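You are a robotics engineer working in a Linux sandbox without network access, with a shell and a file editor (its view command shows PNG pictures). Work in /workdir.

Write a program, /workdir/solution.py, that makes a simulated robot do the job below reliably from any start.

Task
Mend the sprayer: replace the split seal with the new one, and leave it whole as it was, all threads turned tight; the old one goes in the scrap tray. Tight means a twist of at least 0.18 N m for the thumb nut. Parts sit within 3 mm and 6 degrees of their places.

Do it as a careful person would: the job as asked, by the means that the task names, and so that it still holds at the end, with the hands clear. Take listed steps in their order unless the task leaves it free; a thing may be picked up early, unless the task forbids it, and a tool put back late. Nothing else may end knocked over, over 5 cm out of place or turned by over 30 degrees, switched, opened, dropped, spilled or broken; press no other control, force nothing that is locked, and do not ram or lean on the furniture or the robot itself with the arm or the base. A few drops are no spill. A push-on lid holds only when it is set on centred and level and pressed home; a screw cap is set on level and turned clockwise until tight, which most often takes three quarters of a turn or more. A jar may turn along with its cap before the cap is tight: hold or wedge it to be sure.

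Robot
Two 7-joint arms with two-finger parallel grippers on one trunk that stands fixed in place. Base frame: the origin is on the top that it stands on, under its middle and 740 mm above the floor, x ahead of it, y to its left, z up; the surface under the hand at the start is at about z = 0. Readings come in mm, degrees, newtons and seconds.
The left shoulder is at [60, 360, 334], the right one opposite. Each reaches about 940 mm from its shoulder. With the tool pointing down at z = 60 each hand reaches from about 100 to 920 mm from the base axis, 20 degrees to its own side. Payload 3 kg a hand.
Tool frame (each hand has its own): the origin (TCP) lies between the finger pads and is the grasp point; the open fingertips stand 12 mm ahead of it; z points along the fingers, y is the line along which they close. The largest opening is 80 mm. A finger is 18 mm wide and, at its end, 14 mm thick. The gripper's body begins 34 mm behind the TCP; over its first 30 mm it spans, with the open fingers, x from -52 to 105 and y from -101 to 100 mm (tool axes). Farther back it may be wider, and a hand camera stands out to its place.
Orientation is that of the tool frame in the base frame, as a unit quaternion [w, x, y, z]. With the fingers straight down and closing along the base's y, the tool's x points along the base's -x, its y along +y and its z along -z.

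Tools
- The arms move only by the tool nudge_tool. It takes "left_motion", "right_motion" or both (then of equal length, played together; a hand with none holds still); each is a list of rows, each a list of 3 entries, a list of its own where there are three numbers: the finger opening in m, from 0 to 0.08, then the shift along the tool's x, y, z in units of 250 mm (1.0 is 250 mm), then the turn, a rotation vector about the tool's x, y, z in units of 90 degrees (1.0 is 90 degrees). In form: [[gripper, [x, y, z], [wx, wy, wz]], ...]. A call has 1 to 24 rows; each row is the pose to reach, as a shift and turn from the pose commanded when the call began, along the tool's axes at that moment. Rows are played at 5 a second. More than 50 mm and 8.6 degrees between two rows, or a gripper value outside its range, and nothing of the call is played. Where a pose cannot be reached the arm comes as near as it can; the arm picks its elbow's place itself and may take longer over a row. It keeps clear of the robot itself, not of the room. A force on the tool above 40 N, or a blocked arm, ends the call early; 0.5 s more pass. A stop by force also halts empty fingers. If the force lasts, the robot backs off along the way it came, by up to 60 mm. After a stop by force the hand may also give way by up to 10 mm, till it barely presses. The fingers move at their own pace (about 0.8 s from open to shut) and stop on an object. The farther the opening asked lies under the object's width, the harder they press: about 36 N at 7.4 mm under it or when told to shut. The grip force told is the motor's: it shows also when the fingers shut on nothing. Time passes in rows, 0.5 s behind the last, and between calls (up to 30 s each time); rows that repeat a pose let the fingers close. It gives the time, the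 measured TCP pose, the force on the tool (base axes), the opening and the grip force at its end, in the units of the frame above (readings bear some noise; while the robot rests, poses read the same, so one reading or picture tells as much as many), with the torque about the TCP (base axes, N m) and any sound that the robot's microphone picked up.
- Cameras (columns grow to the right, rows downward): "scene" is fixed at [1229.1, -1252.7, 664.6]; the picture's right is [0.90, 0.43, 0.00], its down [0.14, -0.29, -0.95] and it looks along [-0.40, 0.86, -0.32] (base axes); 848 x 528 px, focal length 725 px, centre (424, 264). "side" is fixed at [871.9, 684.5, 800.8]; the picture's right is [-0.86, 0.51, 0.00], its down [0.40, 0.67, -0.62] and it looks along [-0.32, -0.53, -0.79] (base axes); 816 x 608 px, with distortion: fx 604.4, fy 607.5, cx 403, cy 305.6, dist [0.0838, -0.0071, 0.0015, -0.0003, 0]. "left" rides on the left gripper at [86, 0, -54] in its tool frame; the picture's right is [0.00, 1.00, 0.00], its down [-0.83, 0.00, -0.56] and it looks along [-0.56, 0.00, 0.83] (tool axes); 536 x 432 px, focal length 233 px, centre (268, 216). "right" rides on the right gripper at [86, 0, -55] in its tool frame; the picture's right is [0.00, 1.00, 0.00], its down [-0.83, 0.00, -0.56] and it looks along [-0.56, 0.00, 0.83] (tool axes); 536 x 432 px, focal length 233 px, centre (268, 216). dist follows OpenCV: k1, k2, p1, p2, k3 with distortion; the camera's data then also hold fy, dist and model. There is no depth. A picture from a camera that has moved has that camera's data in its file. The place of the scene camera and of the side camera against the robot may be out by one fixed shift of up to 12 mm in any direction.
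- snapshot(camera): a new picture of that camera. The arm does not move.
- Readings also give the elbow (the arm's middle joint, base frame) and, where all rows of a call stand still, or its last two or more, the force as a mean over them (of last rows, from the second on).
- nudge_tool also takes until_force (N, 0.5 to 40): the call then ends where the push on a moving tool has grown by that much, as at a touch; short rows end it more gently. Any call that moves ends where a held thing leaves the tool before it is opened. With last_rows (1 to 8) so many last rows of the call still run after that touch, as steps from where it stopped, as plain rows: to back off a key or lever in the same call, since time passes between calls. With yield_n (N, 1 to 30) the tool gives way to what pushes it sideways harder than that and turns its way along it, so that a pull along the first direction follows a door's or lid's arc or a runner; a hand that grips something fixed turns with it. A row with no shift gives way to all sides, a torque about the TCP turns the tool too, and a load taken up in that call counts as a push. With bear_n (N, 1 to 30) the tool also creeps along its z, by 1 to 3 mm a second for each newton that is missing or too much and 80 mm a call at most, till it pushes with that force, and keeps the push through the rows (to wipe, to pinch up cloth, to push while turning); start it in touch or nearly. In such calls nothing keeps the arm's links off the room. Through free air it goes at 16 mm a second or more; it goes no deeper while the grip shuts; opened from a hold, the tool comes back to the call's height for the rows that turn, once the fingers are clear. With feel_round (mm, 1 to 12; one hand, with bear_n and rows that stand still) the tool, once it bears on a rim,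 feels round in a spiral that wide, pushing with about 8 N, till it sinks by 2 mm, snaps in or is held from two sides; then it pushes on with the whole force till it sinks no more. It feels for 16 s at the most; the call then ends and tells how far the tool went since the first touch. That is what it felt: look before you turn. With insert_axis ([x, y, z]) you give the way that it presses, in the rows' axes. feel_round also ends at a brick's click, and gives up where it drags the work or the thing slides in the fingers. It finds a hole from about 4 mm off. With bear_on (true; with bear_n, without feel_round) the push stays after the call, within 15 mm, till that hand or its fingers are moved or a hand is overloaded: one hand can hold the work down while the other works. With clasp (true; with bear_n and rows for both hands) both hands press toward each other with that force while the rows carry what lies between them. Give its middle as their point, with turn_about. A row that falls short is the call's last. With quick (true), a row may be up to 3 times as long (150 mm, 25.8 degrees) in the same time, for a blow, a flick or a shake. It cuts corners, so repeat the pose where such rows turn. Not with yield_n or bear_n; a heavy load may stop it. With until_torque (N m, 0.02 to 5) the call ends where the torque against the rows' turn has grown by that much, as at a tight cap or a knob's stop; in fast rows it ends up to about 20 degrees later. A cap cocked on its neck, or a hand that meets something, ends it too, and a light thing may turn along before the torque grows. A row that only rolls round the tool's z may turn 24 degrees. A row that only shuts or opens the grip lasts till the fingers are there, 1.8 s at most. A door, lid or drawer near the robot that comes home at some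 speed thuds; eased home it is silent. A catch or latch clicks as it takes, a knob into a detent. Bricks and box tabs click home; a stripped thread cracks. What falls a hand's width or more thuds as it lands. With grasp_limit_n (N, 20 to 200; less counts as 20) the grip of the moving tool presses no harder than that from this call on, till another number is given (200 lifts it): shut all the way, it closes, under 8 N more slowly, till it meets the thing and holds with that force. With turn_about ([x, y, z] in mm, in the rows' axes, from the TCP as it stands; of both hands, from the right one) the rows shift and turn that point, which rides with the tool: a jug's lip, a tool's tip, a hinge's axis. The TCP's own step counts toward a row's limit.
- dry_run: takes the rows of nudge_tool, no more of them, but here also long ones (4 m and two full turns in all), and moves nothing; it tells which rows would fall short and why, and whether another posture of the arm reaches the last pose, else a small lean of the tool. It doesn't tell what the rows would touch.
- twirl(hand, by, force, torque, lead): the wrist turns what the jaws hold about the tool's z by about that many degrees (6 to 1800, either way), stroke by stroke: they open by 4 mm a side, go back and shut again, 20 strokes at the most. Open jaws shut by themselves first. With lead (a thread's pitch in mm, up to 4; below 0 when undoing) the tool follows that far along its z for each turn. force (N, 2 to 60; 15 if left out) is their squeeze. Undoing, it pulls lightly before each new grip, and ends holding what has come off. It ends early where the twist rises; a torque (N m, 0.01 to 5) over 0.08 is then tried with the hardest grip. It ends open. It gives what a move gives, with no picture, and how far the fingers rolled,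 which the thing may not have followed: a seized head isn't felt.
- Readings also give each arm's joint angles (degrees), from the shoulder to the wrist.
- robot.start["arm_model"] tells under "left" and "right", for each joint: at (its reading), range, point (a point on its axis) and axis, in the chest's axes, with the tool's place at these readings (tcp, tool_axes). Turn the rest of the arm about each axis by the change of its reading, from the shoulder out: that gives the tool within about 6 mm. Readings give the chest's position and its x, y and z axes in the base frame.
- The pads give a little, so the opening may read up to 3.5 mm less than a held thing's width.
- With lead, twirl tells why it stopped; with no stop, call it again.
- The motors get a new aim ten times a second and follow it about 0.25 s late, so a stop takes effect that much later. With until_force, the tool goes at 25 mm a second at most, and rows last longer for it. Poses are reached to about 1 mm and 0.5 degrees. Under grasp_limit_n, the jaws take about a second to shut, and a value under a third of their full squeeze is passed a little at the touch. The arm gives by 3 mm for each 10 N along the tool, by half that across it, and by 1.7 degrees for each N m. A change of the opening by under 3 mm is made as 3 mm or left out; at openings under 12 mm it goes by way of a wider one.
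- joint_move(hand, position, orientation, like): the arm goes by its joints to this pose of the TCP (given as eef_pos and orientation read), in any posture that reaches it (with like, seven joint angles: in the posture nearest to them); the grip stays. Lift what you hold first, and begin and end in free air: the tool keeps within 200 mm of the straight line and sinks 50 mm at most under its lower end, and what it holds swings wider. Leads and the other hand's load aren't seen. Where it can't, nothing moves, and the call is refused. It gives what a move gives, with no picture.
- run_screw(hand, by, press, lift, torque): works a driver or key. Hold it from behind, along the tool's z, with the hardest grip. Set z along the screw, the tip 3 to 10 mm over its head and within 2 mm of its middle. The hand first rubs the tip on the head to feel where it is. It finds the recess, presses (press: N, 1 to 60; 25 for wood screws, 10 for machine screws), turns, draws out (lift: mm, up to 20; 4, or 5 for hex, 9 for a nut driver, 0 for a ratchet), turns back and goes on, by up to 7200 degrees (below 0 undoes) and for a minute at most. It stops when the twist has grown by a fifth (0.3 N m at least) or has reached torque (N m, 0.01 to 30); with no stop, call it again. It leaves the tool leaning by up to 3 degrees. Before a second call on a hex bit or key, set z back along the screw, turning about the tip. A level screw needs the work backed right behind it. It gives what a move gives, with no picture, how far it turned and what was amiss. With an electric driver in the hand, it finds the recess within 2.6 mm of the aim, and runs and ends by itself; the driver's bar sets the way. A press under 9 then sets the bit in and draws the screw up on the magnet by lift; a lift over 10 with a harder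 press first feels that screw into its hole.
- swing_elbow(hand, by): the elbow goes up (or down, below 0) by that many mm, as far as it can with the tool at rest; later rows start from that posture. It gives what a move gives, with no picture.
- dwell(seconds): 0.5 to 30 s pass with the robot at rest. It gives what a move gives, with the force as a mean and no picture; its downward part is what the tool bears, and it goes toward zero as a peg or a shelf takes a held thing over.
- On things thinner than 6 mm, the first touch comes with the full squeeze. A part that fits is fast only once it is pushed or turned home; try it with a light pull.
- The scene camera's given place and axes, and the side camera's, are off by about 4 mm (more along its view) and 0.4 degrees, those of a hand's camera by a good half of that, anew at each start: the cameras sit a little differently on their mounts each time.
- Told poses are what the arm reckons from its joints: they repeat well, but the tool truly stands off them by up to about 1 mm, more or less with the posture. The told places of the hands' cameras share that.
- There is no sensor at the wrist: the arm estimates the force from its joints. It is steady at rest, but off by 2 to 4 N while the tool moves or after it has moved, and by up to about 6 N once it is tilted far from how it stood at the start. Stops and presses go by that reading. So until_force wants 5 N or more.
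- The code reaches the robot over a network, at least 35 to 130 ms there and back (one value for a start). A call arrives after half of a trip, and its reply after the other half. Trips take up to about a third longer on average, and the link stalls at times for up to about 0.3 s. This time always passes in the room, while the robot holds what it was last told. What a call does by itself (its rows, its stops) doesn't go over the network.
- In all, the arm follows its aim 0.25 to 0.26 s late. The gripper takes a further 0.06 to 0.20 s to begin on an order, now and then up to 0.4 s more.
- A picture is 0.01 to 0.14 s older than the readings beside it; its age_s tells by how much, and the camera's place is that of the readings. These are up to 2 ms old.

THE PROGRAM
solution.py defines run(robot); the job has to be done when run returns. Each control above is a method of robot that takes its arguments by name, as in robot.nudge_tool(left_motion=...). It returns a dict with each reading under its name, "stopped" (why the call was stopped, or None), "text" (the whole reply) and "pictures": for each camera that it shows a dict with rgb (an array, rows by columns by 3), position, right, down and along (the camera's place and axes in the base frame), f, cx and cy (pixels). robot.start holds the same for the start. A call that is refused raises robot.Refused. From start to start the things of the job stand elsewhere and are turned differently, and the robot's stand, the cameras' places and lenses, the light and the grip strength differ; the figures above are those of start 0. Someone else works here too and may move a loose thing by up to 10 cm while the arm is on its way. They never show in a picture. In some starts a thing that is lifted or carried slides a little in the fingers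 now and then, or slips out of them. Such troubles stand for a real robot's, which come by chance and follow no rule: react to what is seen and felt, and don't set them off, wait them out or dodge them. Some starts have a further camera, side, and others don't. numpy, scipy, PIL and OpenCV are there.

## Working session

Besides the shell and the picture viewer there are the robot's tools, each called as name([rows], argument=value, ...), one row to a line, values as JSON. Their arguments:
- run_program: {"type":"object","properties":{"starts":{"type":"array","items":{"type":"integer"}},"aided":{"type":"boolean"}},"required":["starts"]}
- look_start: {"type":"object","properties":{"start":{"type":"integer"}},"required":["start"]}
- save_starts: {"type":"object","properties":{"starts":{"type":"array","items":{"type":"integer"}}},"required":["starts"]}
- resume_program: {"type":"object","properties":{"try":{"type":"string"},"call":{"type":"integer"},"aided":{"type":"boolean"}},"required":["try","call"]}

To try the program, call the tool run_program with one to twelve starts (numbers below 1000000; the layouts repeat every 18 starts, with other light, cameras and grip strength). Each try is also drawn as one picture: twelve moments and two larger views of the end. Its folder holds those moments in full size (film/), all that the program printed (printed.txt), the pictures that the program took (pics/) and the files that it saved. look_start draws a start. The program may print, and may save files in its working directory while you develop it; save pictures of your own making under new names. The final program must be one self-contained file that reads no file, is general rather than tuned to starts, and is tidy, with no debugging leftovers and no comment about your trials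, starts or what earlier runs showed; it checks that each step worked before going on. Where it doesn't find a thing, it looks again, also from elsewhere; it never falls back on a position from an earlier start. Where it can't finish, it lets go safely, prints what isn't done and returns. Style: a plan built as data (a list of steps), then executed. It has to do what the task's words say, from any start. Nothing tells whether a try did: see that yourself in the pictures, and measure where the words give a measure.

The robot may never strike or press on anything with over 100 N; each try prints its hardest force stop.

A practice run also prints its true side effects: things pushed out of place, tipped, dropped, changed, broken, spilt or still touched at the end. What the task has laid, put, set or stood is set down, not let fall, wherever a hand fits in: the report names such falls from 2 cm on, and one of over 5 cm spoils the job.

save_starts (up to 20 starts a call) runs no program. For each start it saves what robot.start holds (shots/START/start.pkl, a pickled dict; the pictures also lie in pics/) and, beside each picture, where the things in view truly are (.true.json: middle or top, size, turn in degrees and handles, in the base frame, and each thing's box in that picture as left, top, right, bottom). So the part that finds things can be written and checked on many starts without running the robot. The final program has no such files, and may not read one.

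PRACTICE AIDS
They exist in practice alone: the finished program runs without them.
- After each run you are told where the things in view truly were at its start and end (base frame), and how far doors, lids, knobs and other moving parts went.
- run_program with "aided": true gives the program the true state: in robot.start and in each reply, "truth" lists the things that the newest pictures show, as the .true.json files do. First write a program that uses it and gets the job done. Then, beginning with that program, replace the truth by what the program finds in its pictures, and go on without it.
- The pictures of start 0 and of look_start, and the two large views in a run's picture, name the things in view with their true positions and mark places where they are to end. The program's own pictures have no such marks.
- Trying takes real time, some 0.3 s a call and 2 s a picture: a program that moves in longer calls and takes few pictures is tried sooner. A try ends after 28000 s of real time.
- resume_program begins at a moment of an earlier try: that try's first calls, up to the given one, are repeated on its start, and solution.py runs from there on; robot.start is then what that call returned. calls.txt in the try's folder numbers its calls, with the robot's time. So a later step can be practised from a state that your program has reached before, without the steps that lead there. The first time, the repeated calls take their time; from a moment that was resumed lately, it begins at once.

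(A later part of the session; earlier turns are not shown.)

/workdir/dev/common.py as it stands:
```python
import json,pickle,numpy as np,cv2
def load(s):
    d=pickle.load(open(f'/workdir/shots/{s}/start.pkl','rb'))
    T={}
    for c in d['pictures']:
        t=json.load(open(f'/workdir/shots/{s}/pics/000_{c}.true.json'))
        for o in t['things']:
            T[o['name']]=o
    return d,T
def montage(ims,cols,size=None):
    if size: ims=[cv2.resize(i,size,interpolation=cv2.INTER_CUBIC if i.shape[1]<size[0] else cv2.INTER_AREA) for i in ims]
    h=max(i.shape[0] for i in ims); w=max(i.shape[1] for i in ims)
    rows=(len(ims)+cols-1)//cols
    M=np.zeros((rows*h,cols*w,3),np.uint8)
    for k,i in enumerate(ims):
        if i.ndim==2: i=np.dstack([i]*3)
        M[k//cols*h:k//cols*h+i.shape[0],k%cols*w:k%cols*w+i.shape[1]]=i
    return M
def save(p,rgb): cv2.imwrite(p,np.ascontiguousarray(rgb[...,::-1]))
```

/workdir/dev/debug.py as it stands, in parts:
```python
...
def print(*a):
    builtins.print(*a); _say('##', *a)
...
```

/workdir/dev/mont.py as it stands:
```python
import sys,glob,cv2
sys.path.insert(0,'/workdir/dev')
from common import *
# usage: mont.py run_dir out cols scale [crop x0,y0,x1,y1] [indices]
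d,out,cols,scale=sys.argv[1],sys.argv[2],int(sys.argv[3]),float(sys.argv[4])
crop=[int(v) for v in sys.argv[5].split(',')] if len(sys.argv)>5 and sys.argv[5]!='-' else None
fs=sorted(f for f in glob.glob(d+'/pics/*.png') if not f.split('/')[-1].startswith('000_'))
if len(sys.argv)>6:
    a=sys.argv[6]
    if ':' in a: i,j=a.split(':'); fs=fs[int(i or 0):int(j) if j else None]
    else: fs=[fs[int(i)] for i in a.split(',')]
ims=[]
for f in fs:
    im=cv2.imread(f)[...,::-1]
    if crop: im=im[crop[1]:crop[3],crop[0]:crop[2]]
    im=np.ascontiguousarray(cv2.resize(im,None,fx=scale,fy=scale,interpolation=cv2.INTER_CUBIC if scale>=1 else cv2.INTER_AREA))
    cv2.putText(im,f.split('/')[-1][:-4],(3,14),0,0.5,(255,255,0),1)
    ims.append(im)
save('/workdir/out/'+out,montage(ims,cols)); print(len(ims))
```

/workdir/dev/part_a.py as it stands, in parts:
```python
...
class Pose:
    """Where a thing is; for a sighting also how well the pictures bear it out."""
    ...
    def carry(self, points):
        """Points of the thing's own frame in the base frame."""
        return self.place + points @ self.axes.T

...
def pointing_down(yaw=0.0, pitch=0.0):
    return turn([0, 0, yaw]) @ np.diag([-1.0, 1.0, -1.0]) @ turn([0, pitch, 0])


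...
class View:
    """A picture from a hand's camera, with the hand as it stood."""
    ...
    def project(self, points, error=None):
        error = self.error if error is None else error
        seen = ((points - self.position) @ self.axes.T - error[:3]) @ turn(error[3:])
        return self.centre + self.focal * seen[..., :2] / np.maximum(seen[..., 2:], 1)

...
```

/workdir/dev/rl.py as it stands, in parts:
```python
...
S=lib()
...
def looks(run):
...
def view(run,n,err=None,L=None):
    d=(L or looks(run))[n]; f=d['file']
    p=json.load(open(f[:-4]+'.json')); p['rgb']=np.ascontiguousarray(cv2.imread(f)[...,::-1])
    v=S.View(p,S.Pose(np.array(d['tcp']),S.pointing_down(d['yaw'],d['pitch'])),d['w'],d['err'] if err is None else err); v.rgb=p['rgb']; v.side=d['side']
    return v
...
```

View /workdir/out/a.png

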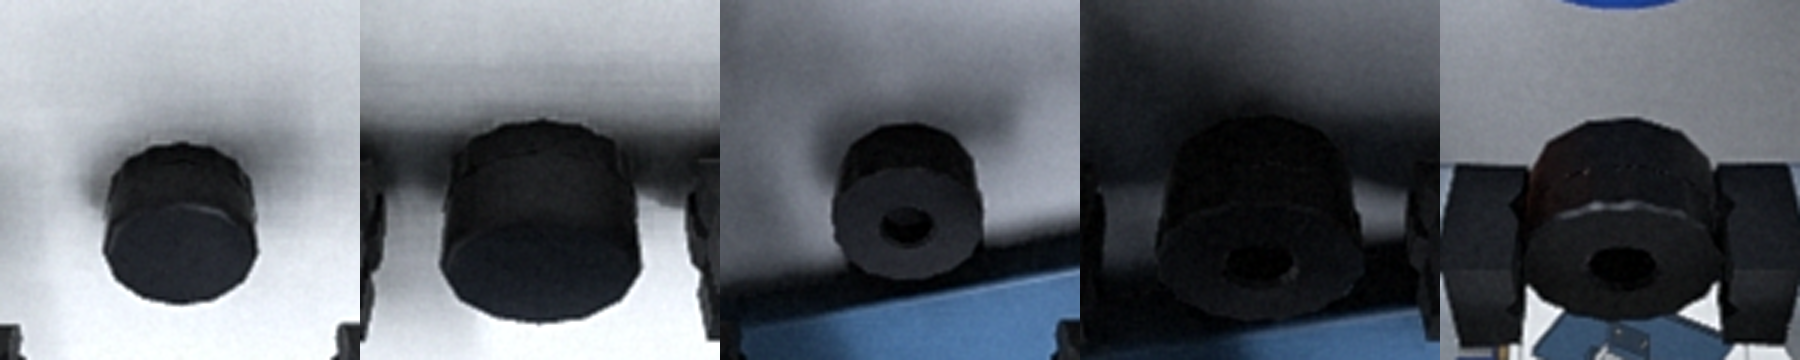

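```bash
cd /workdir && for s in 18 21 22 25 28 29; do echo "--- $s $(grep -m1 'fit calibrate n6' runs/016_start$s/log.txt | cut -d'>' -f2 | cut -c1-22)"; awk '/left the tool/{print substr($0,1,75); f=1} f&&/fit confirm n2|fit seen_on_stem/{print "      ",substr($0,11,100); f=0}' runs/016_start$s/log.txt; done; echo; for s in 22 24 29; do echo "--- $s"; grep -B22 "did not lie well" runs/016_start$s/log.txt | grep "check_load" | cut -c1-120; done; grep -ho "w [0-9.]*/[0-9.]*" runs/016_start2[0-9]/log.txt | head -0
```

```text
--- 18  [572.7 124.5   0. ] t
 207.4 r nudge aim [ 552.2 -245.8   67.7] err [ 0.3 -0.4 -1.6] w 0.0/24.3 F
       confirm n2 r21 [ 549.5 -233.2    8.5] -> [ 549.9 -233.5    8.3] tilt 1.6 q 0.75
 420.8 r nudge aim [ 553.1 -244.9   63.3] err [-0.1 -0.5 -0.1] w 0.0/23.9 F
       confirm n2 r21 [ 553.7 -248.4    6.4] -> [ 553.5 -248.5    8. ] tilt 1.1 q 0.74
 434.6 r nudge aim [477.3 124.7 165. ] err [  52.3 -255.4  -69.6] w 0.0/24.
       confirm n2 r21 [ 542.7 -196.1    6.7] -> [ 542.3 -195.6    7.9] tilt 0.9 q 0.78
--- 21  [ 535.2 -103.8    0. 
 253.4 r nudge aim [ 535.7 -103.   145.5] err [ -0.6  -0.7 -10.5] w 7.2/31.
       seen_on_stem n2 r18 [ 535.3 -103.3   84. ] -> [ 535.2 -103.7   84.1] tilt 0.0 q 0.82
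--- 22  [541.2  87.1   0. ] t
 308.1 r nudge aim [447.5  96.1 165. ] err [ -6.9 -75.9 -23.9] w 38.1/0.0 F
       confirm n2 r22.5 [434.  -31.1   0.4] -> [434.2 -31.1   0.1] tilt 0.3 q 0.96
 373.8 r nudge aim [ 595.1 -196.6   57. ] err [-0.2 -0.3  0.3] w 20.3/0.1 F
       confirm n2 r18 [ 595.5 -195.7    7.1] -> [ 595.4 -196.     8. ] tilt 2.1 q 0.92
 389.1 r nudge aim [447.1  97.  165. ] err [-0.6  0.2  0.6] w 13.1/0.1 F [-
       confirm n2 r18 [456.6  69.7   6.1] -> [459.5  68.7   0. ] tilt 1.5 q 0.92
--- 25  [542.6  42.2   0. ] t
 231.1 r nudge aim [ 594.1 -336.1   62. ] err [-144.6  383.3  102.1] w 50.3
       confirm n2 r22.5 [ 425.3 -273.9   13.9] -> [ 424.7 -274.2   16.3] tilt 1.5 q 0.95
--- 28  [511.9  86.3   0. ] t
 344.1 r nudge aim [417.   86.3 165. ] err [ 125.5 -194.9  -76. ] w 0.0/1.1
       confirm n2 r18 [ 578.6 -161.5    6.2] -> [ 578.  -161.     8.3] tilt 2.1 q 0.91
 447.9 r nudge aim [416.8  86.  165. ] err [ 0.5 -0.1  0. ] w 11.6/0.1 F [-
       confirm n2 r13.1 [427.6 108.3   7.5] -> [430.5 109.2   1.2] tilt 2.7 q 0.87
--- 29  [530.9  41.    0. ] t
 227.2 r nudge aim [ 637.7 -326.    61.9] err [-47.8  83.5  23.8] w 51.5/0.
       confirm n2 r22.5 [ 462.6 -289.4   12.7] -> [ 462.3 -289.4   15. ] tilt 0.4 q 0.95
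 418.2 r nudge aim [436.1  31.1 165. ] err [ 0.7  0.8 -2. ] w 0.0/26.9 F [ 
       confirm n2 r21 [444.5  -3.7   6.5] -> [447.9  -4.8  -0.2] tilt 3.3 q 0.71

--- 22
      fit check_load n1 r22.5 [566.6  85.4 150.4] -> [566.6  85.3 150.4] tilt 0.3 q 0.03
      fit check_load n1 r22.5 [566.6  85.4 150.4] -> [567.7  85.7 155.5] tilt 0.3 q 0.13
      fit check_load n1 r22.5 [567.7  85.7 155.5] -> [568.1  85.5 156. ] tilt 3.2 q 0.13
      fit check_load n1 r22.5 [ 547.  -239.6   47.9] -> [ 547.  -238.4   47.9] tilt 0.3 q -0.07
      fit check_load n1 r22.5 [ 547.  -239.6   47.9] -> [ 549.7 -237.4   51.2] tilt 0.3 q 0.12
      fit check_load n1 r22.5 [ 549.7 -237.4   51.2] -> [ 550.  -235.9   50.7] tilt 2.9 q 0.18
--- 24
      fit check_load n1 r13.1 [500.9  78.7 150.5] -> [499.3  78.2 150.5] tilt 4.2 q 0.79
      fit check_load n1 r13.1 [500.9  78.7 150.5] -> [498.7  78.1 150.3] tilt 4.2 q 0.82
      fit check_load n1 r13.1 [498.7  78.1 150.3] -> [499.4  78.1 150.7] tilt 1.3 q 0.81
      fit check_load n1 r13.1 [ 499.7 -196.9   47.7] -> [ 499.8 -197.1   47.7] tilt 4.6 q 0.64
      fit check_load n1 r13.1 [ 499.7 -196.9   47.7] -> [ 500.6 -197.3   47. ] tilt 4.6 q 0.63
      fit check_load n1 r13.1 [ 500.6 -197.3   47. ] -> [ 500.3 -197.4   47.2] tilt 2.4 q 0.67
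      fit check_load n1 r13.1 [500.6  78.8 149.7] -> [500.   78.2 149.7] tilt 4.1 q 0.75
      fit check_load n1 r13.1 [500.6  78.8 149.7] -> [499.2  78.  149.3] tilt 4.1 q 0.80
      fit check_load n1 r13.1 [499.2  78.  149.3] -> [499.7  78.  149.7] tilt 2.0 q 0.77
      fit check_load n1 r13.1 [ 499.6 -197.3   47.6] -> [ 500.  -197.6   47.6] tilt 4.1 q 0.61
      fit check_load n1 r13.1 [ 499.6 -197.3   47.6] -> [ 500.7 -197.7   46.9] tilt 4.1 q 0.61
      fit check_load n1 r13.1 [ 500.7 -197.7   46.9] -> [ 500.3 -197.7   47.2] tilt 1.7 q 0.64
--- 29
      fit check_load n1 r29 [556.3  40.7 150.2] -> [557.4  40.3 150.2] tilt 17.9 q 0.62
      fit check_load n1 r29 [556.3  40.7 150.2] -> [557.3  40.6 150.3] tilt 17.9 q 0.61
      fit check_load n1 r29 [557.3  40.6 150.3] -> [559.   40.3 149.1] tilt 16.8 q 0.66
      fit check_load n1 r29 [ 638.5 -325.7   47.6] -> [ 638.2 -325.8   47.6] tilt 17.6 q 0.58
      fit check_load n1 r29 [ 638.5 -325.7   47.6] -> [ 638.6 -325.6   47.2] tilt 17.6 q 0.58
      fit check_load n1 r29 [ 638.6 -325.6   47.2] -> [ 640.2 -325.7   46.1] tilt 16.5 q 0.61
```

View /workdir/runs/016_start25/film.png

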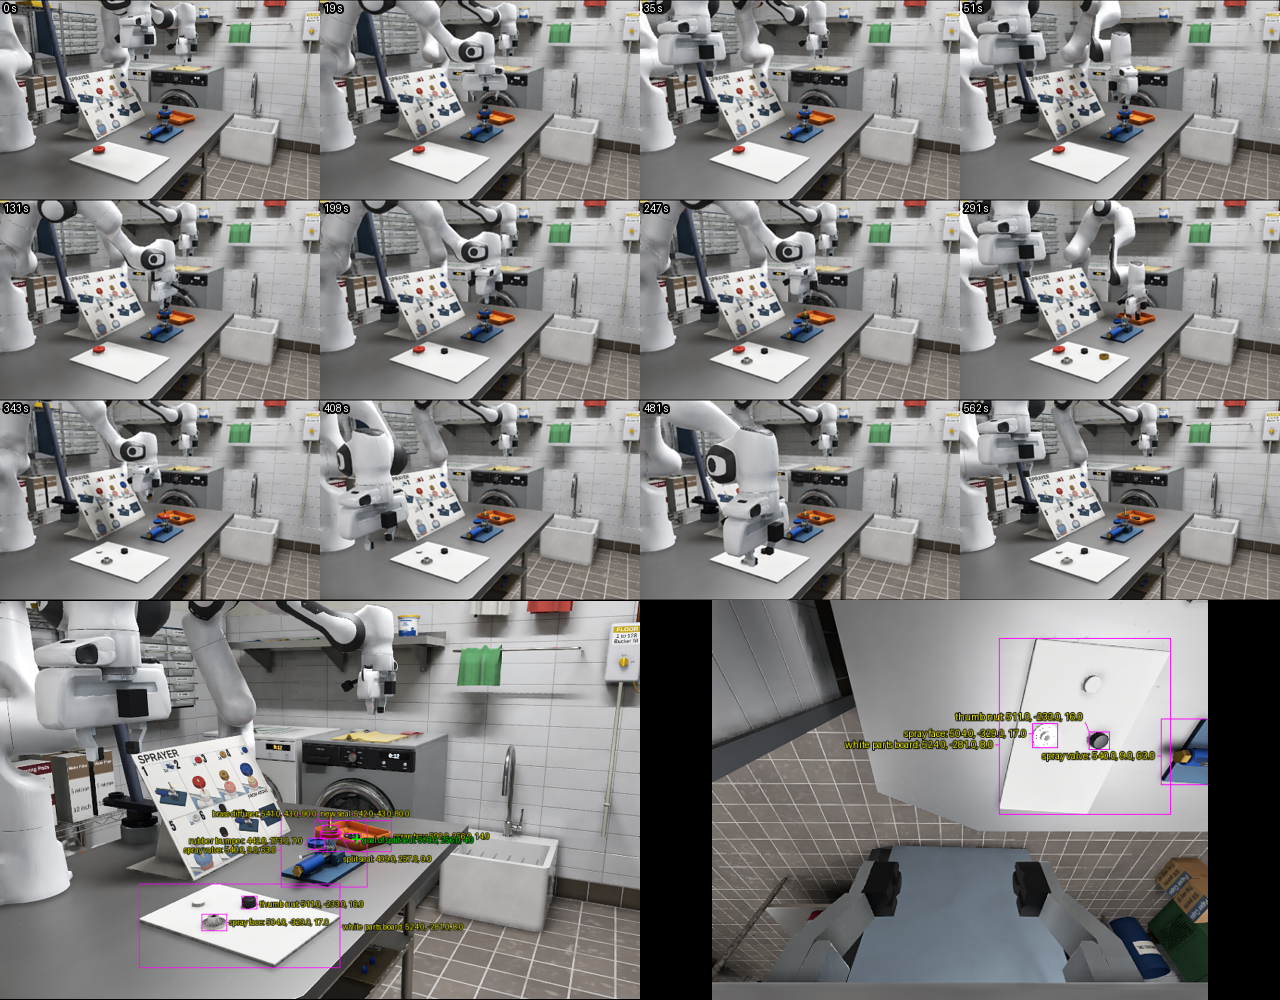

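```bash
cd /workdir && cat > solution.py <<'EOF'
import numpy as np
from scipy.spatial.transform import Rotation
np.set_printoptions(suppress=True,precision=0,linewidth=200)
def turn(v): return Rotation.from_rotvec(v,degrees=True).as_matrix()
def axes(yaw,lx,ly): return turn([lx,ly,0])@turn([0,0,yaw])@np.diag([-1.,1,-1])
def run(robot):
    st={s:np.r_[robot.start[s+'_eef_pos'],0,0,0] for s in('left','right')}
    def go(s,goal,say=True,op=0.045):
        goal=np.array(goal,float); d=goal-st[s]; n=int(max(np.linalg.norm(d[:3])/40,np.linalg.norm(d[3:])/7.5))+1
        path=np.linspace(st[s],goal,n+1)[1:]
        for i in range(0,n,22):
            A=axes(*st[s][3:]); p=st[s][:3]
            rows=[[op,((q[:3]-p)@A/250).tolist(),(Rotation.from_matrix(A.T@axes(*q[3:])).as_rotvec(degrees=True)/90).tolist()] for q in path[i:i+22]]
            if say=='dry': print(robot.dry_run(**{s+'_motion':rows}))
            r=robot.nudge_tool(**{s+'_motion':rows}); st[s]=path[i:i+22][-1]
        M=Rotation.from_quat(np.roll(r[s+'_orientation'],-1)).as_matrix()
        if say: print(s[0],goal,'err',np.array(r[s+'_eef_pos'])-goal[:3],round(np.degrees(Rotation.from_matrix(M.T@axes(*goal[3:])).magnitude())),'q',np.array(r[s+'_joint angles']),'el',np.array(r[s+'_elbow']),r['stopped'] or '')
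    go('left',[500,330,300,0,0,0],False); go('right',[500,-250,300,0,0,0],False)
    go('right',[500,-100,270,0,90,0],'dry'); go('left',[500,100,270,0,-90,0])
    robot.snapshot(camera='left'); robot.snapshot(camera='right')
    go('right',[500,-100,270,45,90,0]); go('left',[500,100,270,45,-90,0])
    go('right',[500,-100,270,-45,90,0]); go('left',[500,100,270,-45,-90,0])
    go('right',[500,-100,270,0,90,0],False);go('left',[500,100,270,-90,-90,0])
    go('right',[500,7,270,0,90,0]); go('left',[500,40,270,-90,-90,0]); go('left',[500,-6,270,-90,-90,0])
    robot.snapshot(camera='left'); robot.snapshot(camera='right'); robot.snapshot(camera='scene')
    go('left',[500,150,270,-90,-90,0],False); go('right',[500,-150,300,0,90,0],False)
    go('left',[500,170,300,0,-90,0],False)
    go('right',[450,-30,300,0,0,0])
    robot.snapshot(camera='left')
    go('right',[450,-30,300,90,0,0])
    robot.snapshot(camera='left')
EOF
```

```text
(no output)
```

resume_program(try="016_start19", call=1)

```text
start 19: the program ran to its end; ended at 44 s after 26 calls; force stops 0; side effects: none; picture: runs/017_start19/film.png
truly, at the start (base frame, mm): spray valve middle [528.0, -46.0, 63.0], turned 90.0 degrees; new seal middle [430.0, -336.0, 21.0], turned 90.0 degrees; brass diffuser middle [528.0, -13.0, 89.0], turned 90.0 degrees; rubber bumper middle [528.0, -13.0, 101.0], turned 90.0 degrees; spray face middle [528.0, -13.0, 110.0], turned 90.0 degrees; thumb nut middle [528.0, -13.0, 126.0], turned 90.0 degrees; split seal middle [528.0, -13.0, 80.0], turned 90.0 degrees; spray scrap top [588.0, 260.0, 4.0], turned 90.0 degrees; scrap tray middle [588.0, 260.0, 14.0], turned 90.0 degrees; white parts board middle [530.0, -337.0, 8.0], turned 90.0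 degrees; sprayer leaflet middle [223.0, 22.0, 133.0], turned 88.0 degrees
truly, at the end (base frame, mm): spray valve middle [528.0, -46.0, 63.0], turned 90.0 degrees; new seal middle [430.0, -336.0, 21.0], turned 90.0 degrees; brass diffuser middle [528.0, -13.0, 89.0], turned 90.0 degrees; rubber bumper middle [528.0, -13.0, 101.0], turned 90.0 degrees; spray face middle [528.0, -13.0, 110.0], turned 90.0 degrees; thumb nut middle [528.0, -13.0, 126.0], turned 90.0 degrees; split seal middle [528.0, -13.0, 80.0], turned 90.0 degrees; spray scrap top [588.0, 260.0, 4.0], turned 90.0 degrees; sprayer leaflet middle [223.0, 22.0, 133.0], turned 88.0 degrees; scrap tray middle [588.0, 260.0, 14.0], turned 90.0 degrees; white parts board middle [530.0, -337.0, 8.0], turned 90.0 degrees
{'stopped': None, 'text': 'every row is in reach', 'every row is in reach': '', 'pictures': {}}
r [ 500. -100.  270.    0.   90.    0.] err [-0.  0. -0.] 0 q [  6.   9.   2. 140.  96.  86. -60.] el [ 191. -344.  633.] 
l [500. 100. 270.   0. -90.   0.] err [0. 1. 0.] 0 q [ 18.   9. -10. 140.  97.  88. -59.] el [189. 335. 633.] 
r [ 500. -100.  270.   45.   90.    0.] err [-0.  0.  0.] 0 q [   6.    9.    2.  140.   96.   86. -104.] el [ 190. -344.  633.] 
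l [500. 100. 270.  45. -90.   0.] err [ 0. -1.  0.] 0 q [ 17.   9.  -9. 140.  97.  87. -14.] el [189. 335. 633.] 
r [ 500. -100.  270.  -45.   90.    0.] err [-0. -0.  0.] 0 q [  5.   9.   3. 140.  96.  85. -14.] el [ 189. -345.  634.] 
l [500. 100. 270. -45. -90.   0.] err [ 0. -0. -0.] 0 q [  16.    9.   -8.  140.   97.   88. -104.] el [190. 335. 632.] 
l [500. 100. 270. -90. -90.   0.] err [ 0.  0. -0.] 0 q [  16.    9.   -8.  140.   97.   87. -150.] el [190. 336. 633.] 
r [500.   7. 270.   0.  90.   0.] err [-0.  0.  0.] 0 q [ 12.  13.  10. 135. 108.  76. -60.] el [ 202. -314.  624.] 
l [500.  40. 270. -90. -90.   0.] err [ 1. -1. -0.] 0 q [  20.   11.   -4.  138.  104.   82. -149.] el [194. 318. 629.] 
l [500.  -6. 270. -90. -90.   0.] err [0. 0. 0.] 0 q [  26.   13.   -4.  135.  109.   79. -149.] el [197. 300. 624.] 
r [450. -30. 300.   0.   0.   0.] err [-0. -1.  0.] 0 q [  6.  -5.  34. 128.   3.  56.  38.] el [  95. -310.  655.] 
r [450. -30. 300.  90.   0.   0.] err [-0.  0. -0.] 0 q [ 11.  -5.  29. 129.   3.  56. -52.] el [  97. -312.  655.]
```

```bash
cd /workdir && ls runs/017_start19/pics | grep png | tr '\n' ' '; python dev/mont.py runs/017_start19 a.png 3 1 - 0,1,2,3,5,6; python - <<'EOF'
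import cv2,glob
f=sorted(glob.glob('/workdir/runs/017_start19/pics/*scene.png'))[-1]
im=cv2.imread(f); cv2.imwrite('/workdir/out/b.png',cv2.resize(im[40:440,120:720],None,fx=1.6,fy=1.6,interpolation=cv2.INTER_CUBIC))
EOF
```

```text
009_left.png 010_right.png 023_left.png 024_right.png 025_scene.png 031_left.png 034_left.png 6
```

View /workdir/out/a.png

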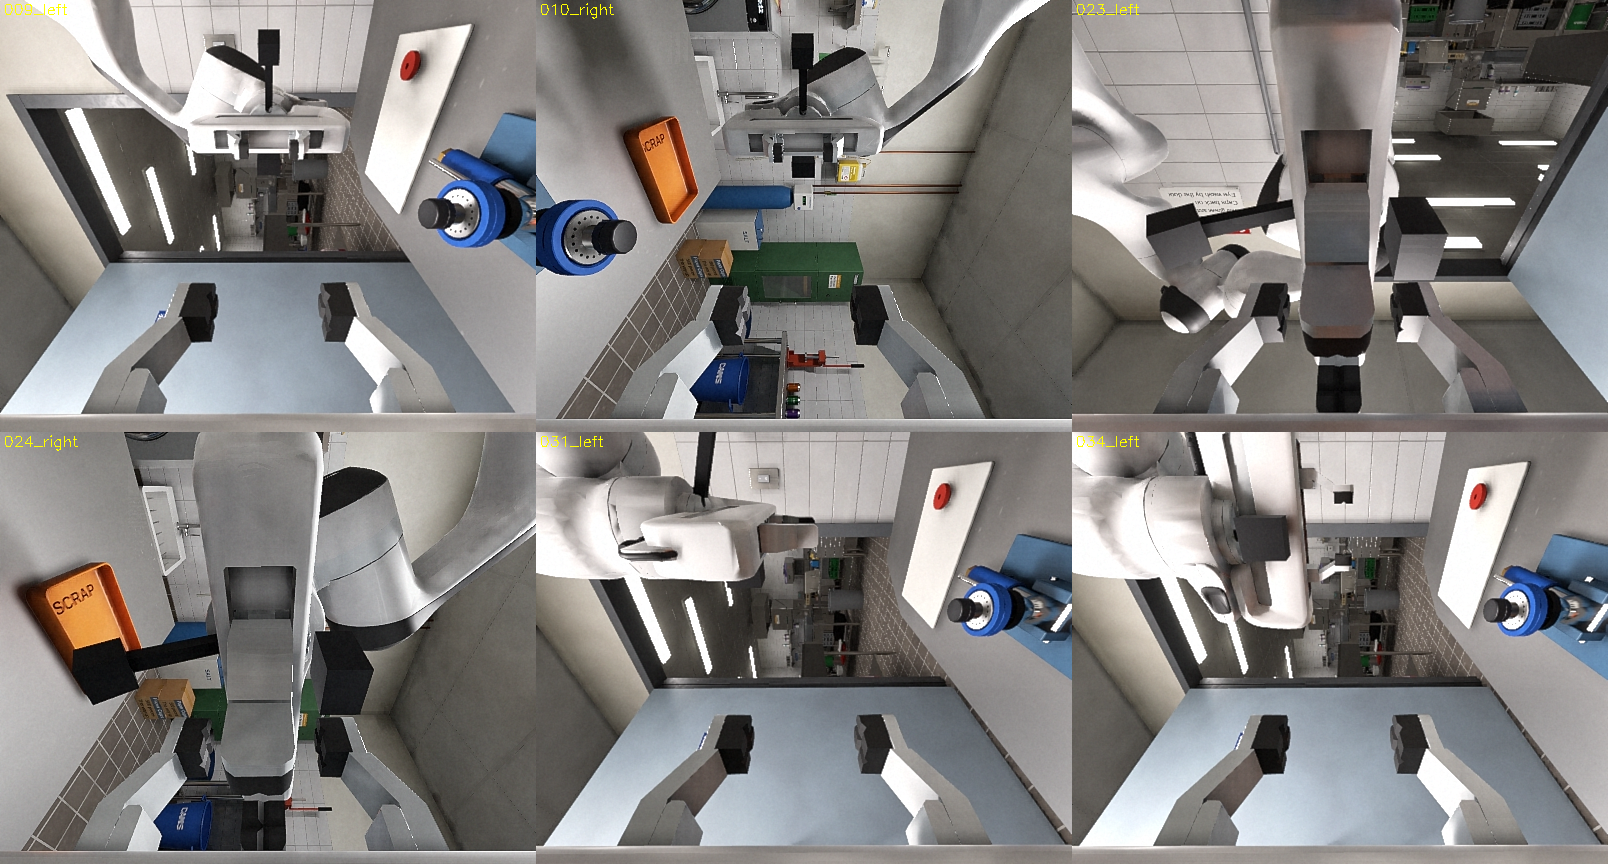

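```bash
cd /workdir && cat > dev/t9.py <<'EOF'
from rl import *
import itertools
def axes(yaw,lx,ly): return S.turn([lx,ly,0])@S.pointing_down(yaw)
o=45
boxes=[[[-9,o/2,-12],[9,o/2+14,12]],[[-11,0,-34],[11,o/2+26,-12]],[[-24,-101,-100],[24,101,-34]],[[-52,-20,-70],[-24,20,-34]],[[24,-16,-70],[105,16,-34]],[[-50,-50,-220],[50,50,-100]]]
ims=[]
for f,pose in (('009_left',(500,-100,270,0,90,0)),('031_left',(450,-30,300,0,0,0)),('034_left',(450,-30,300,90,0,0))):
    f='/workdir/runs/017_start19/pics/'+f
    p=json.load(open(f+'.json')); p['rgb']=np.ascontiguousarray(cv2.imread(f+'.png')[...,::-1])
    v=S.View(p,None,0,np.zeros(6)); T=S.Pose(np.array(pose[:3],float),axes(*pose[3:]))
    im=cv2.resize(p['rgb'],None,fx=2,fy=2,interpolation=cv2.INTER_CUBIC)
    for b in boxes:
        c=np.array(list(itertools.product(*zip(*b))),float); px=(v.project(T.carry(c))*2+.5).astype(int)
        for i,j in itertools.combinations(range(8),2):
            if bin(i^j).count('1')==1: cv2.line(im,tuple(px[i].tolist()),tuple(px[j].tolist()),(255,0,0),1)
    ims.append(im[:440,200:760])
save('/workdir/out/a.png',montage(ims,3))
EOF
cd dev; python t9.py
```

```text
(no output)
```

View /workdir/out/a.png

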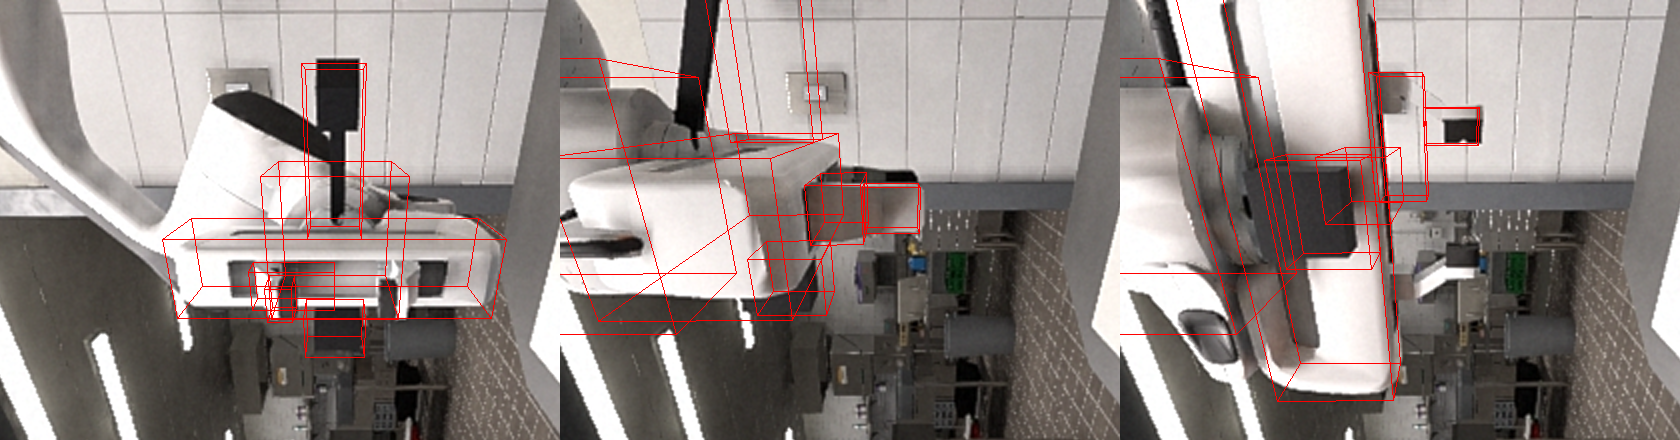

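```bash
cd /workdir && grep -h "w 5[0-9.]*/\|w 4[23][0-9.]*/" runs/016_start26/log.txt | grep -o "w [0-9.]*/[0-9.]*" | awk -F'[ /]' '$3>1' | sort | uniq -c | sort -rn | head -8 | tr '\n' ';'; cat > dev/t10.py <<'EOF'
from rl import *
import itertools
run='016_start19'; L=looks(run)
V=S.Pose(np.array([528,-13,0.]),S.turn([0,0,-90]))
boxes=[[[-26,-36,8],[26,36,42]],[[10,-15,8],[140,15,62]],[[-70,-60,0],[110,60,8]],[[-19,-19,42],[19,19,75]]]
ims=[]
def add(v,crop):
    im=cv2.resize(v.rgb,None,fx=2,fy=2,interpolation=cv2.INTER_CUBIC)
    for b in boxes:
        c=np.array(list(itertools.product(*zip(*b))),float); px=(v.project(V.carry(c))*2+.5).astype(int)
        for i,j in itertools.combinations(range(8),2):
            if bin(i^j).count('1')==1: cv2.line(im,tuple(px[i].tolist()),tuple(px[j].tolist()),(255,0,0),1)
    c=(v.project(V.carry(np.array([30,0,45.])))*2).astype(int); x=int(np.clip(c[0]-230,0,1072-460)); y=int(np.clip(c[1]-200,0,864-400))
    ims.append(im[y:y+400,x:x+460])
for n in (5,8,36): add(view(run,n,None,L),0)
save('/workdir/out/a.png',montage(ims,3))
EOF
cd dev; python t10.py
```

```text
      2 w 57.2/21.1;      2 w 53.9/13.1;      2 w 42.4/20.0;      1 w 57.3/16.6;      1 w 57.2/21.3;      1 w 57.2/21.2;      1 w 57.2/20.9;      1 w 57.2/20.7;
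```

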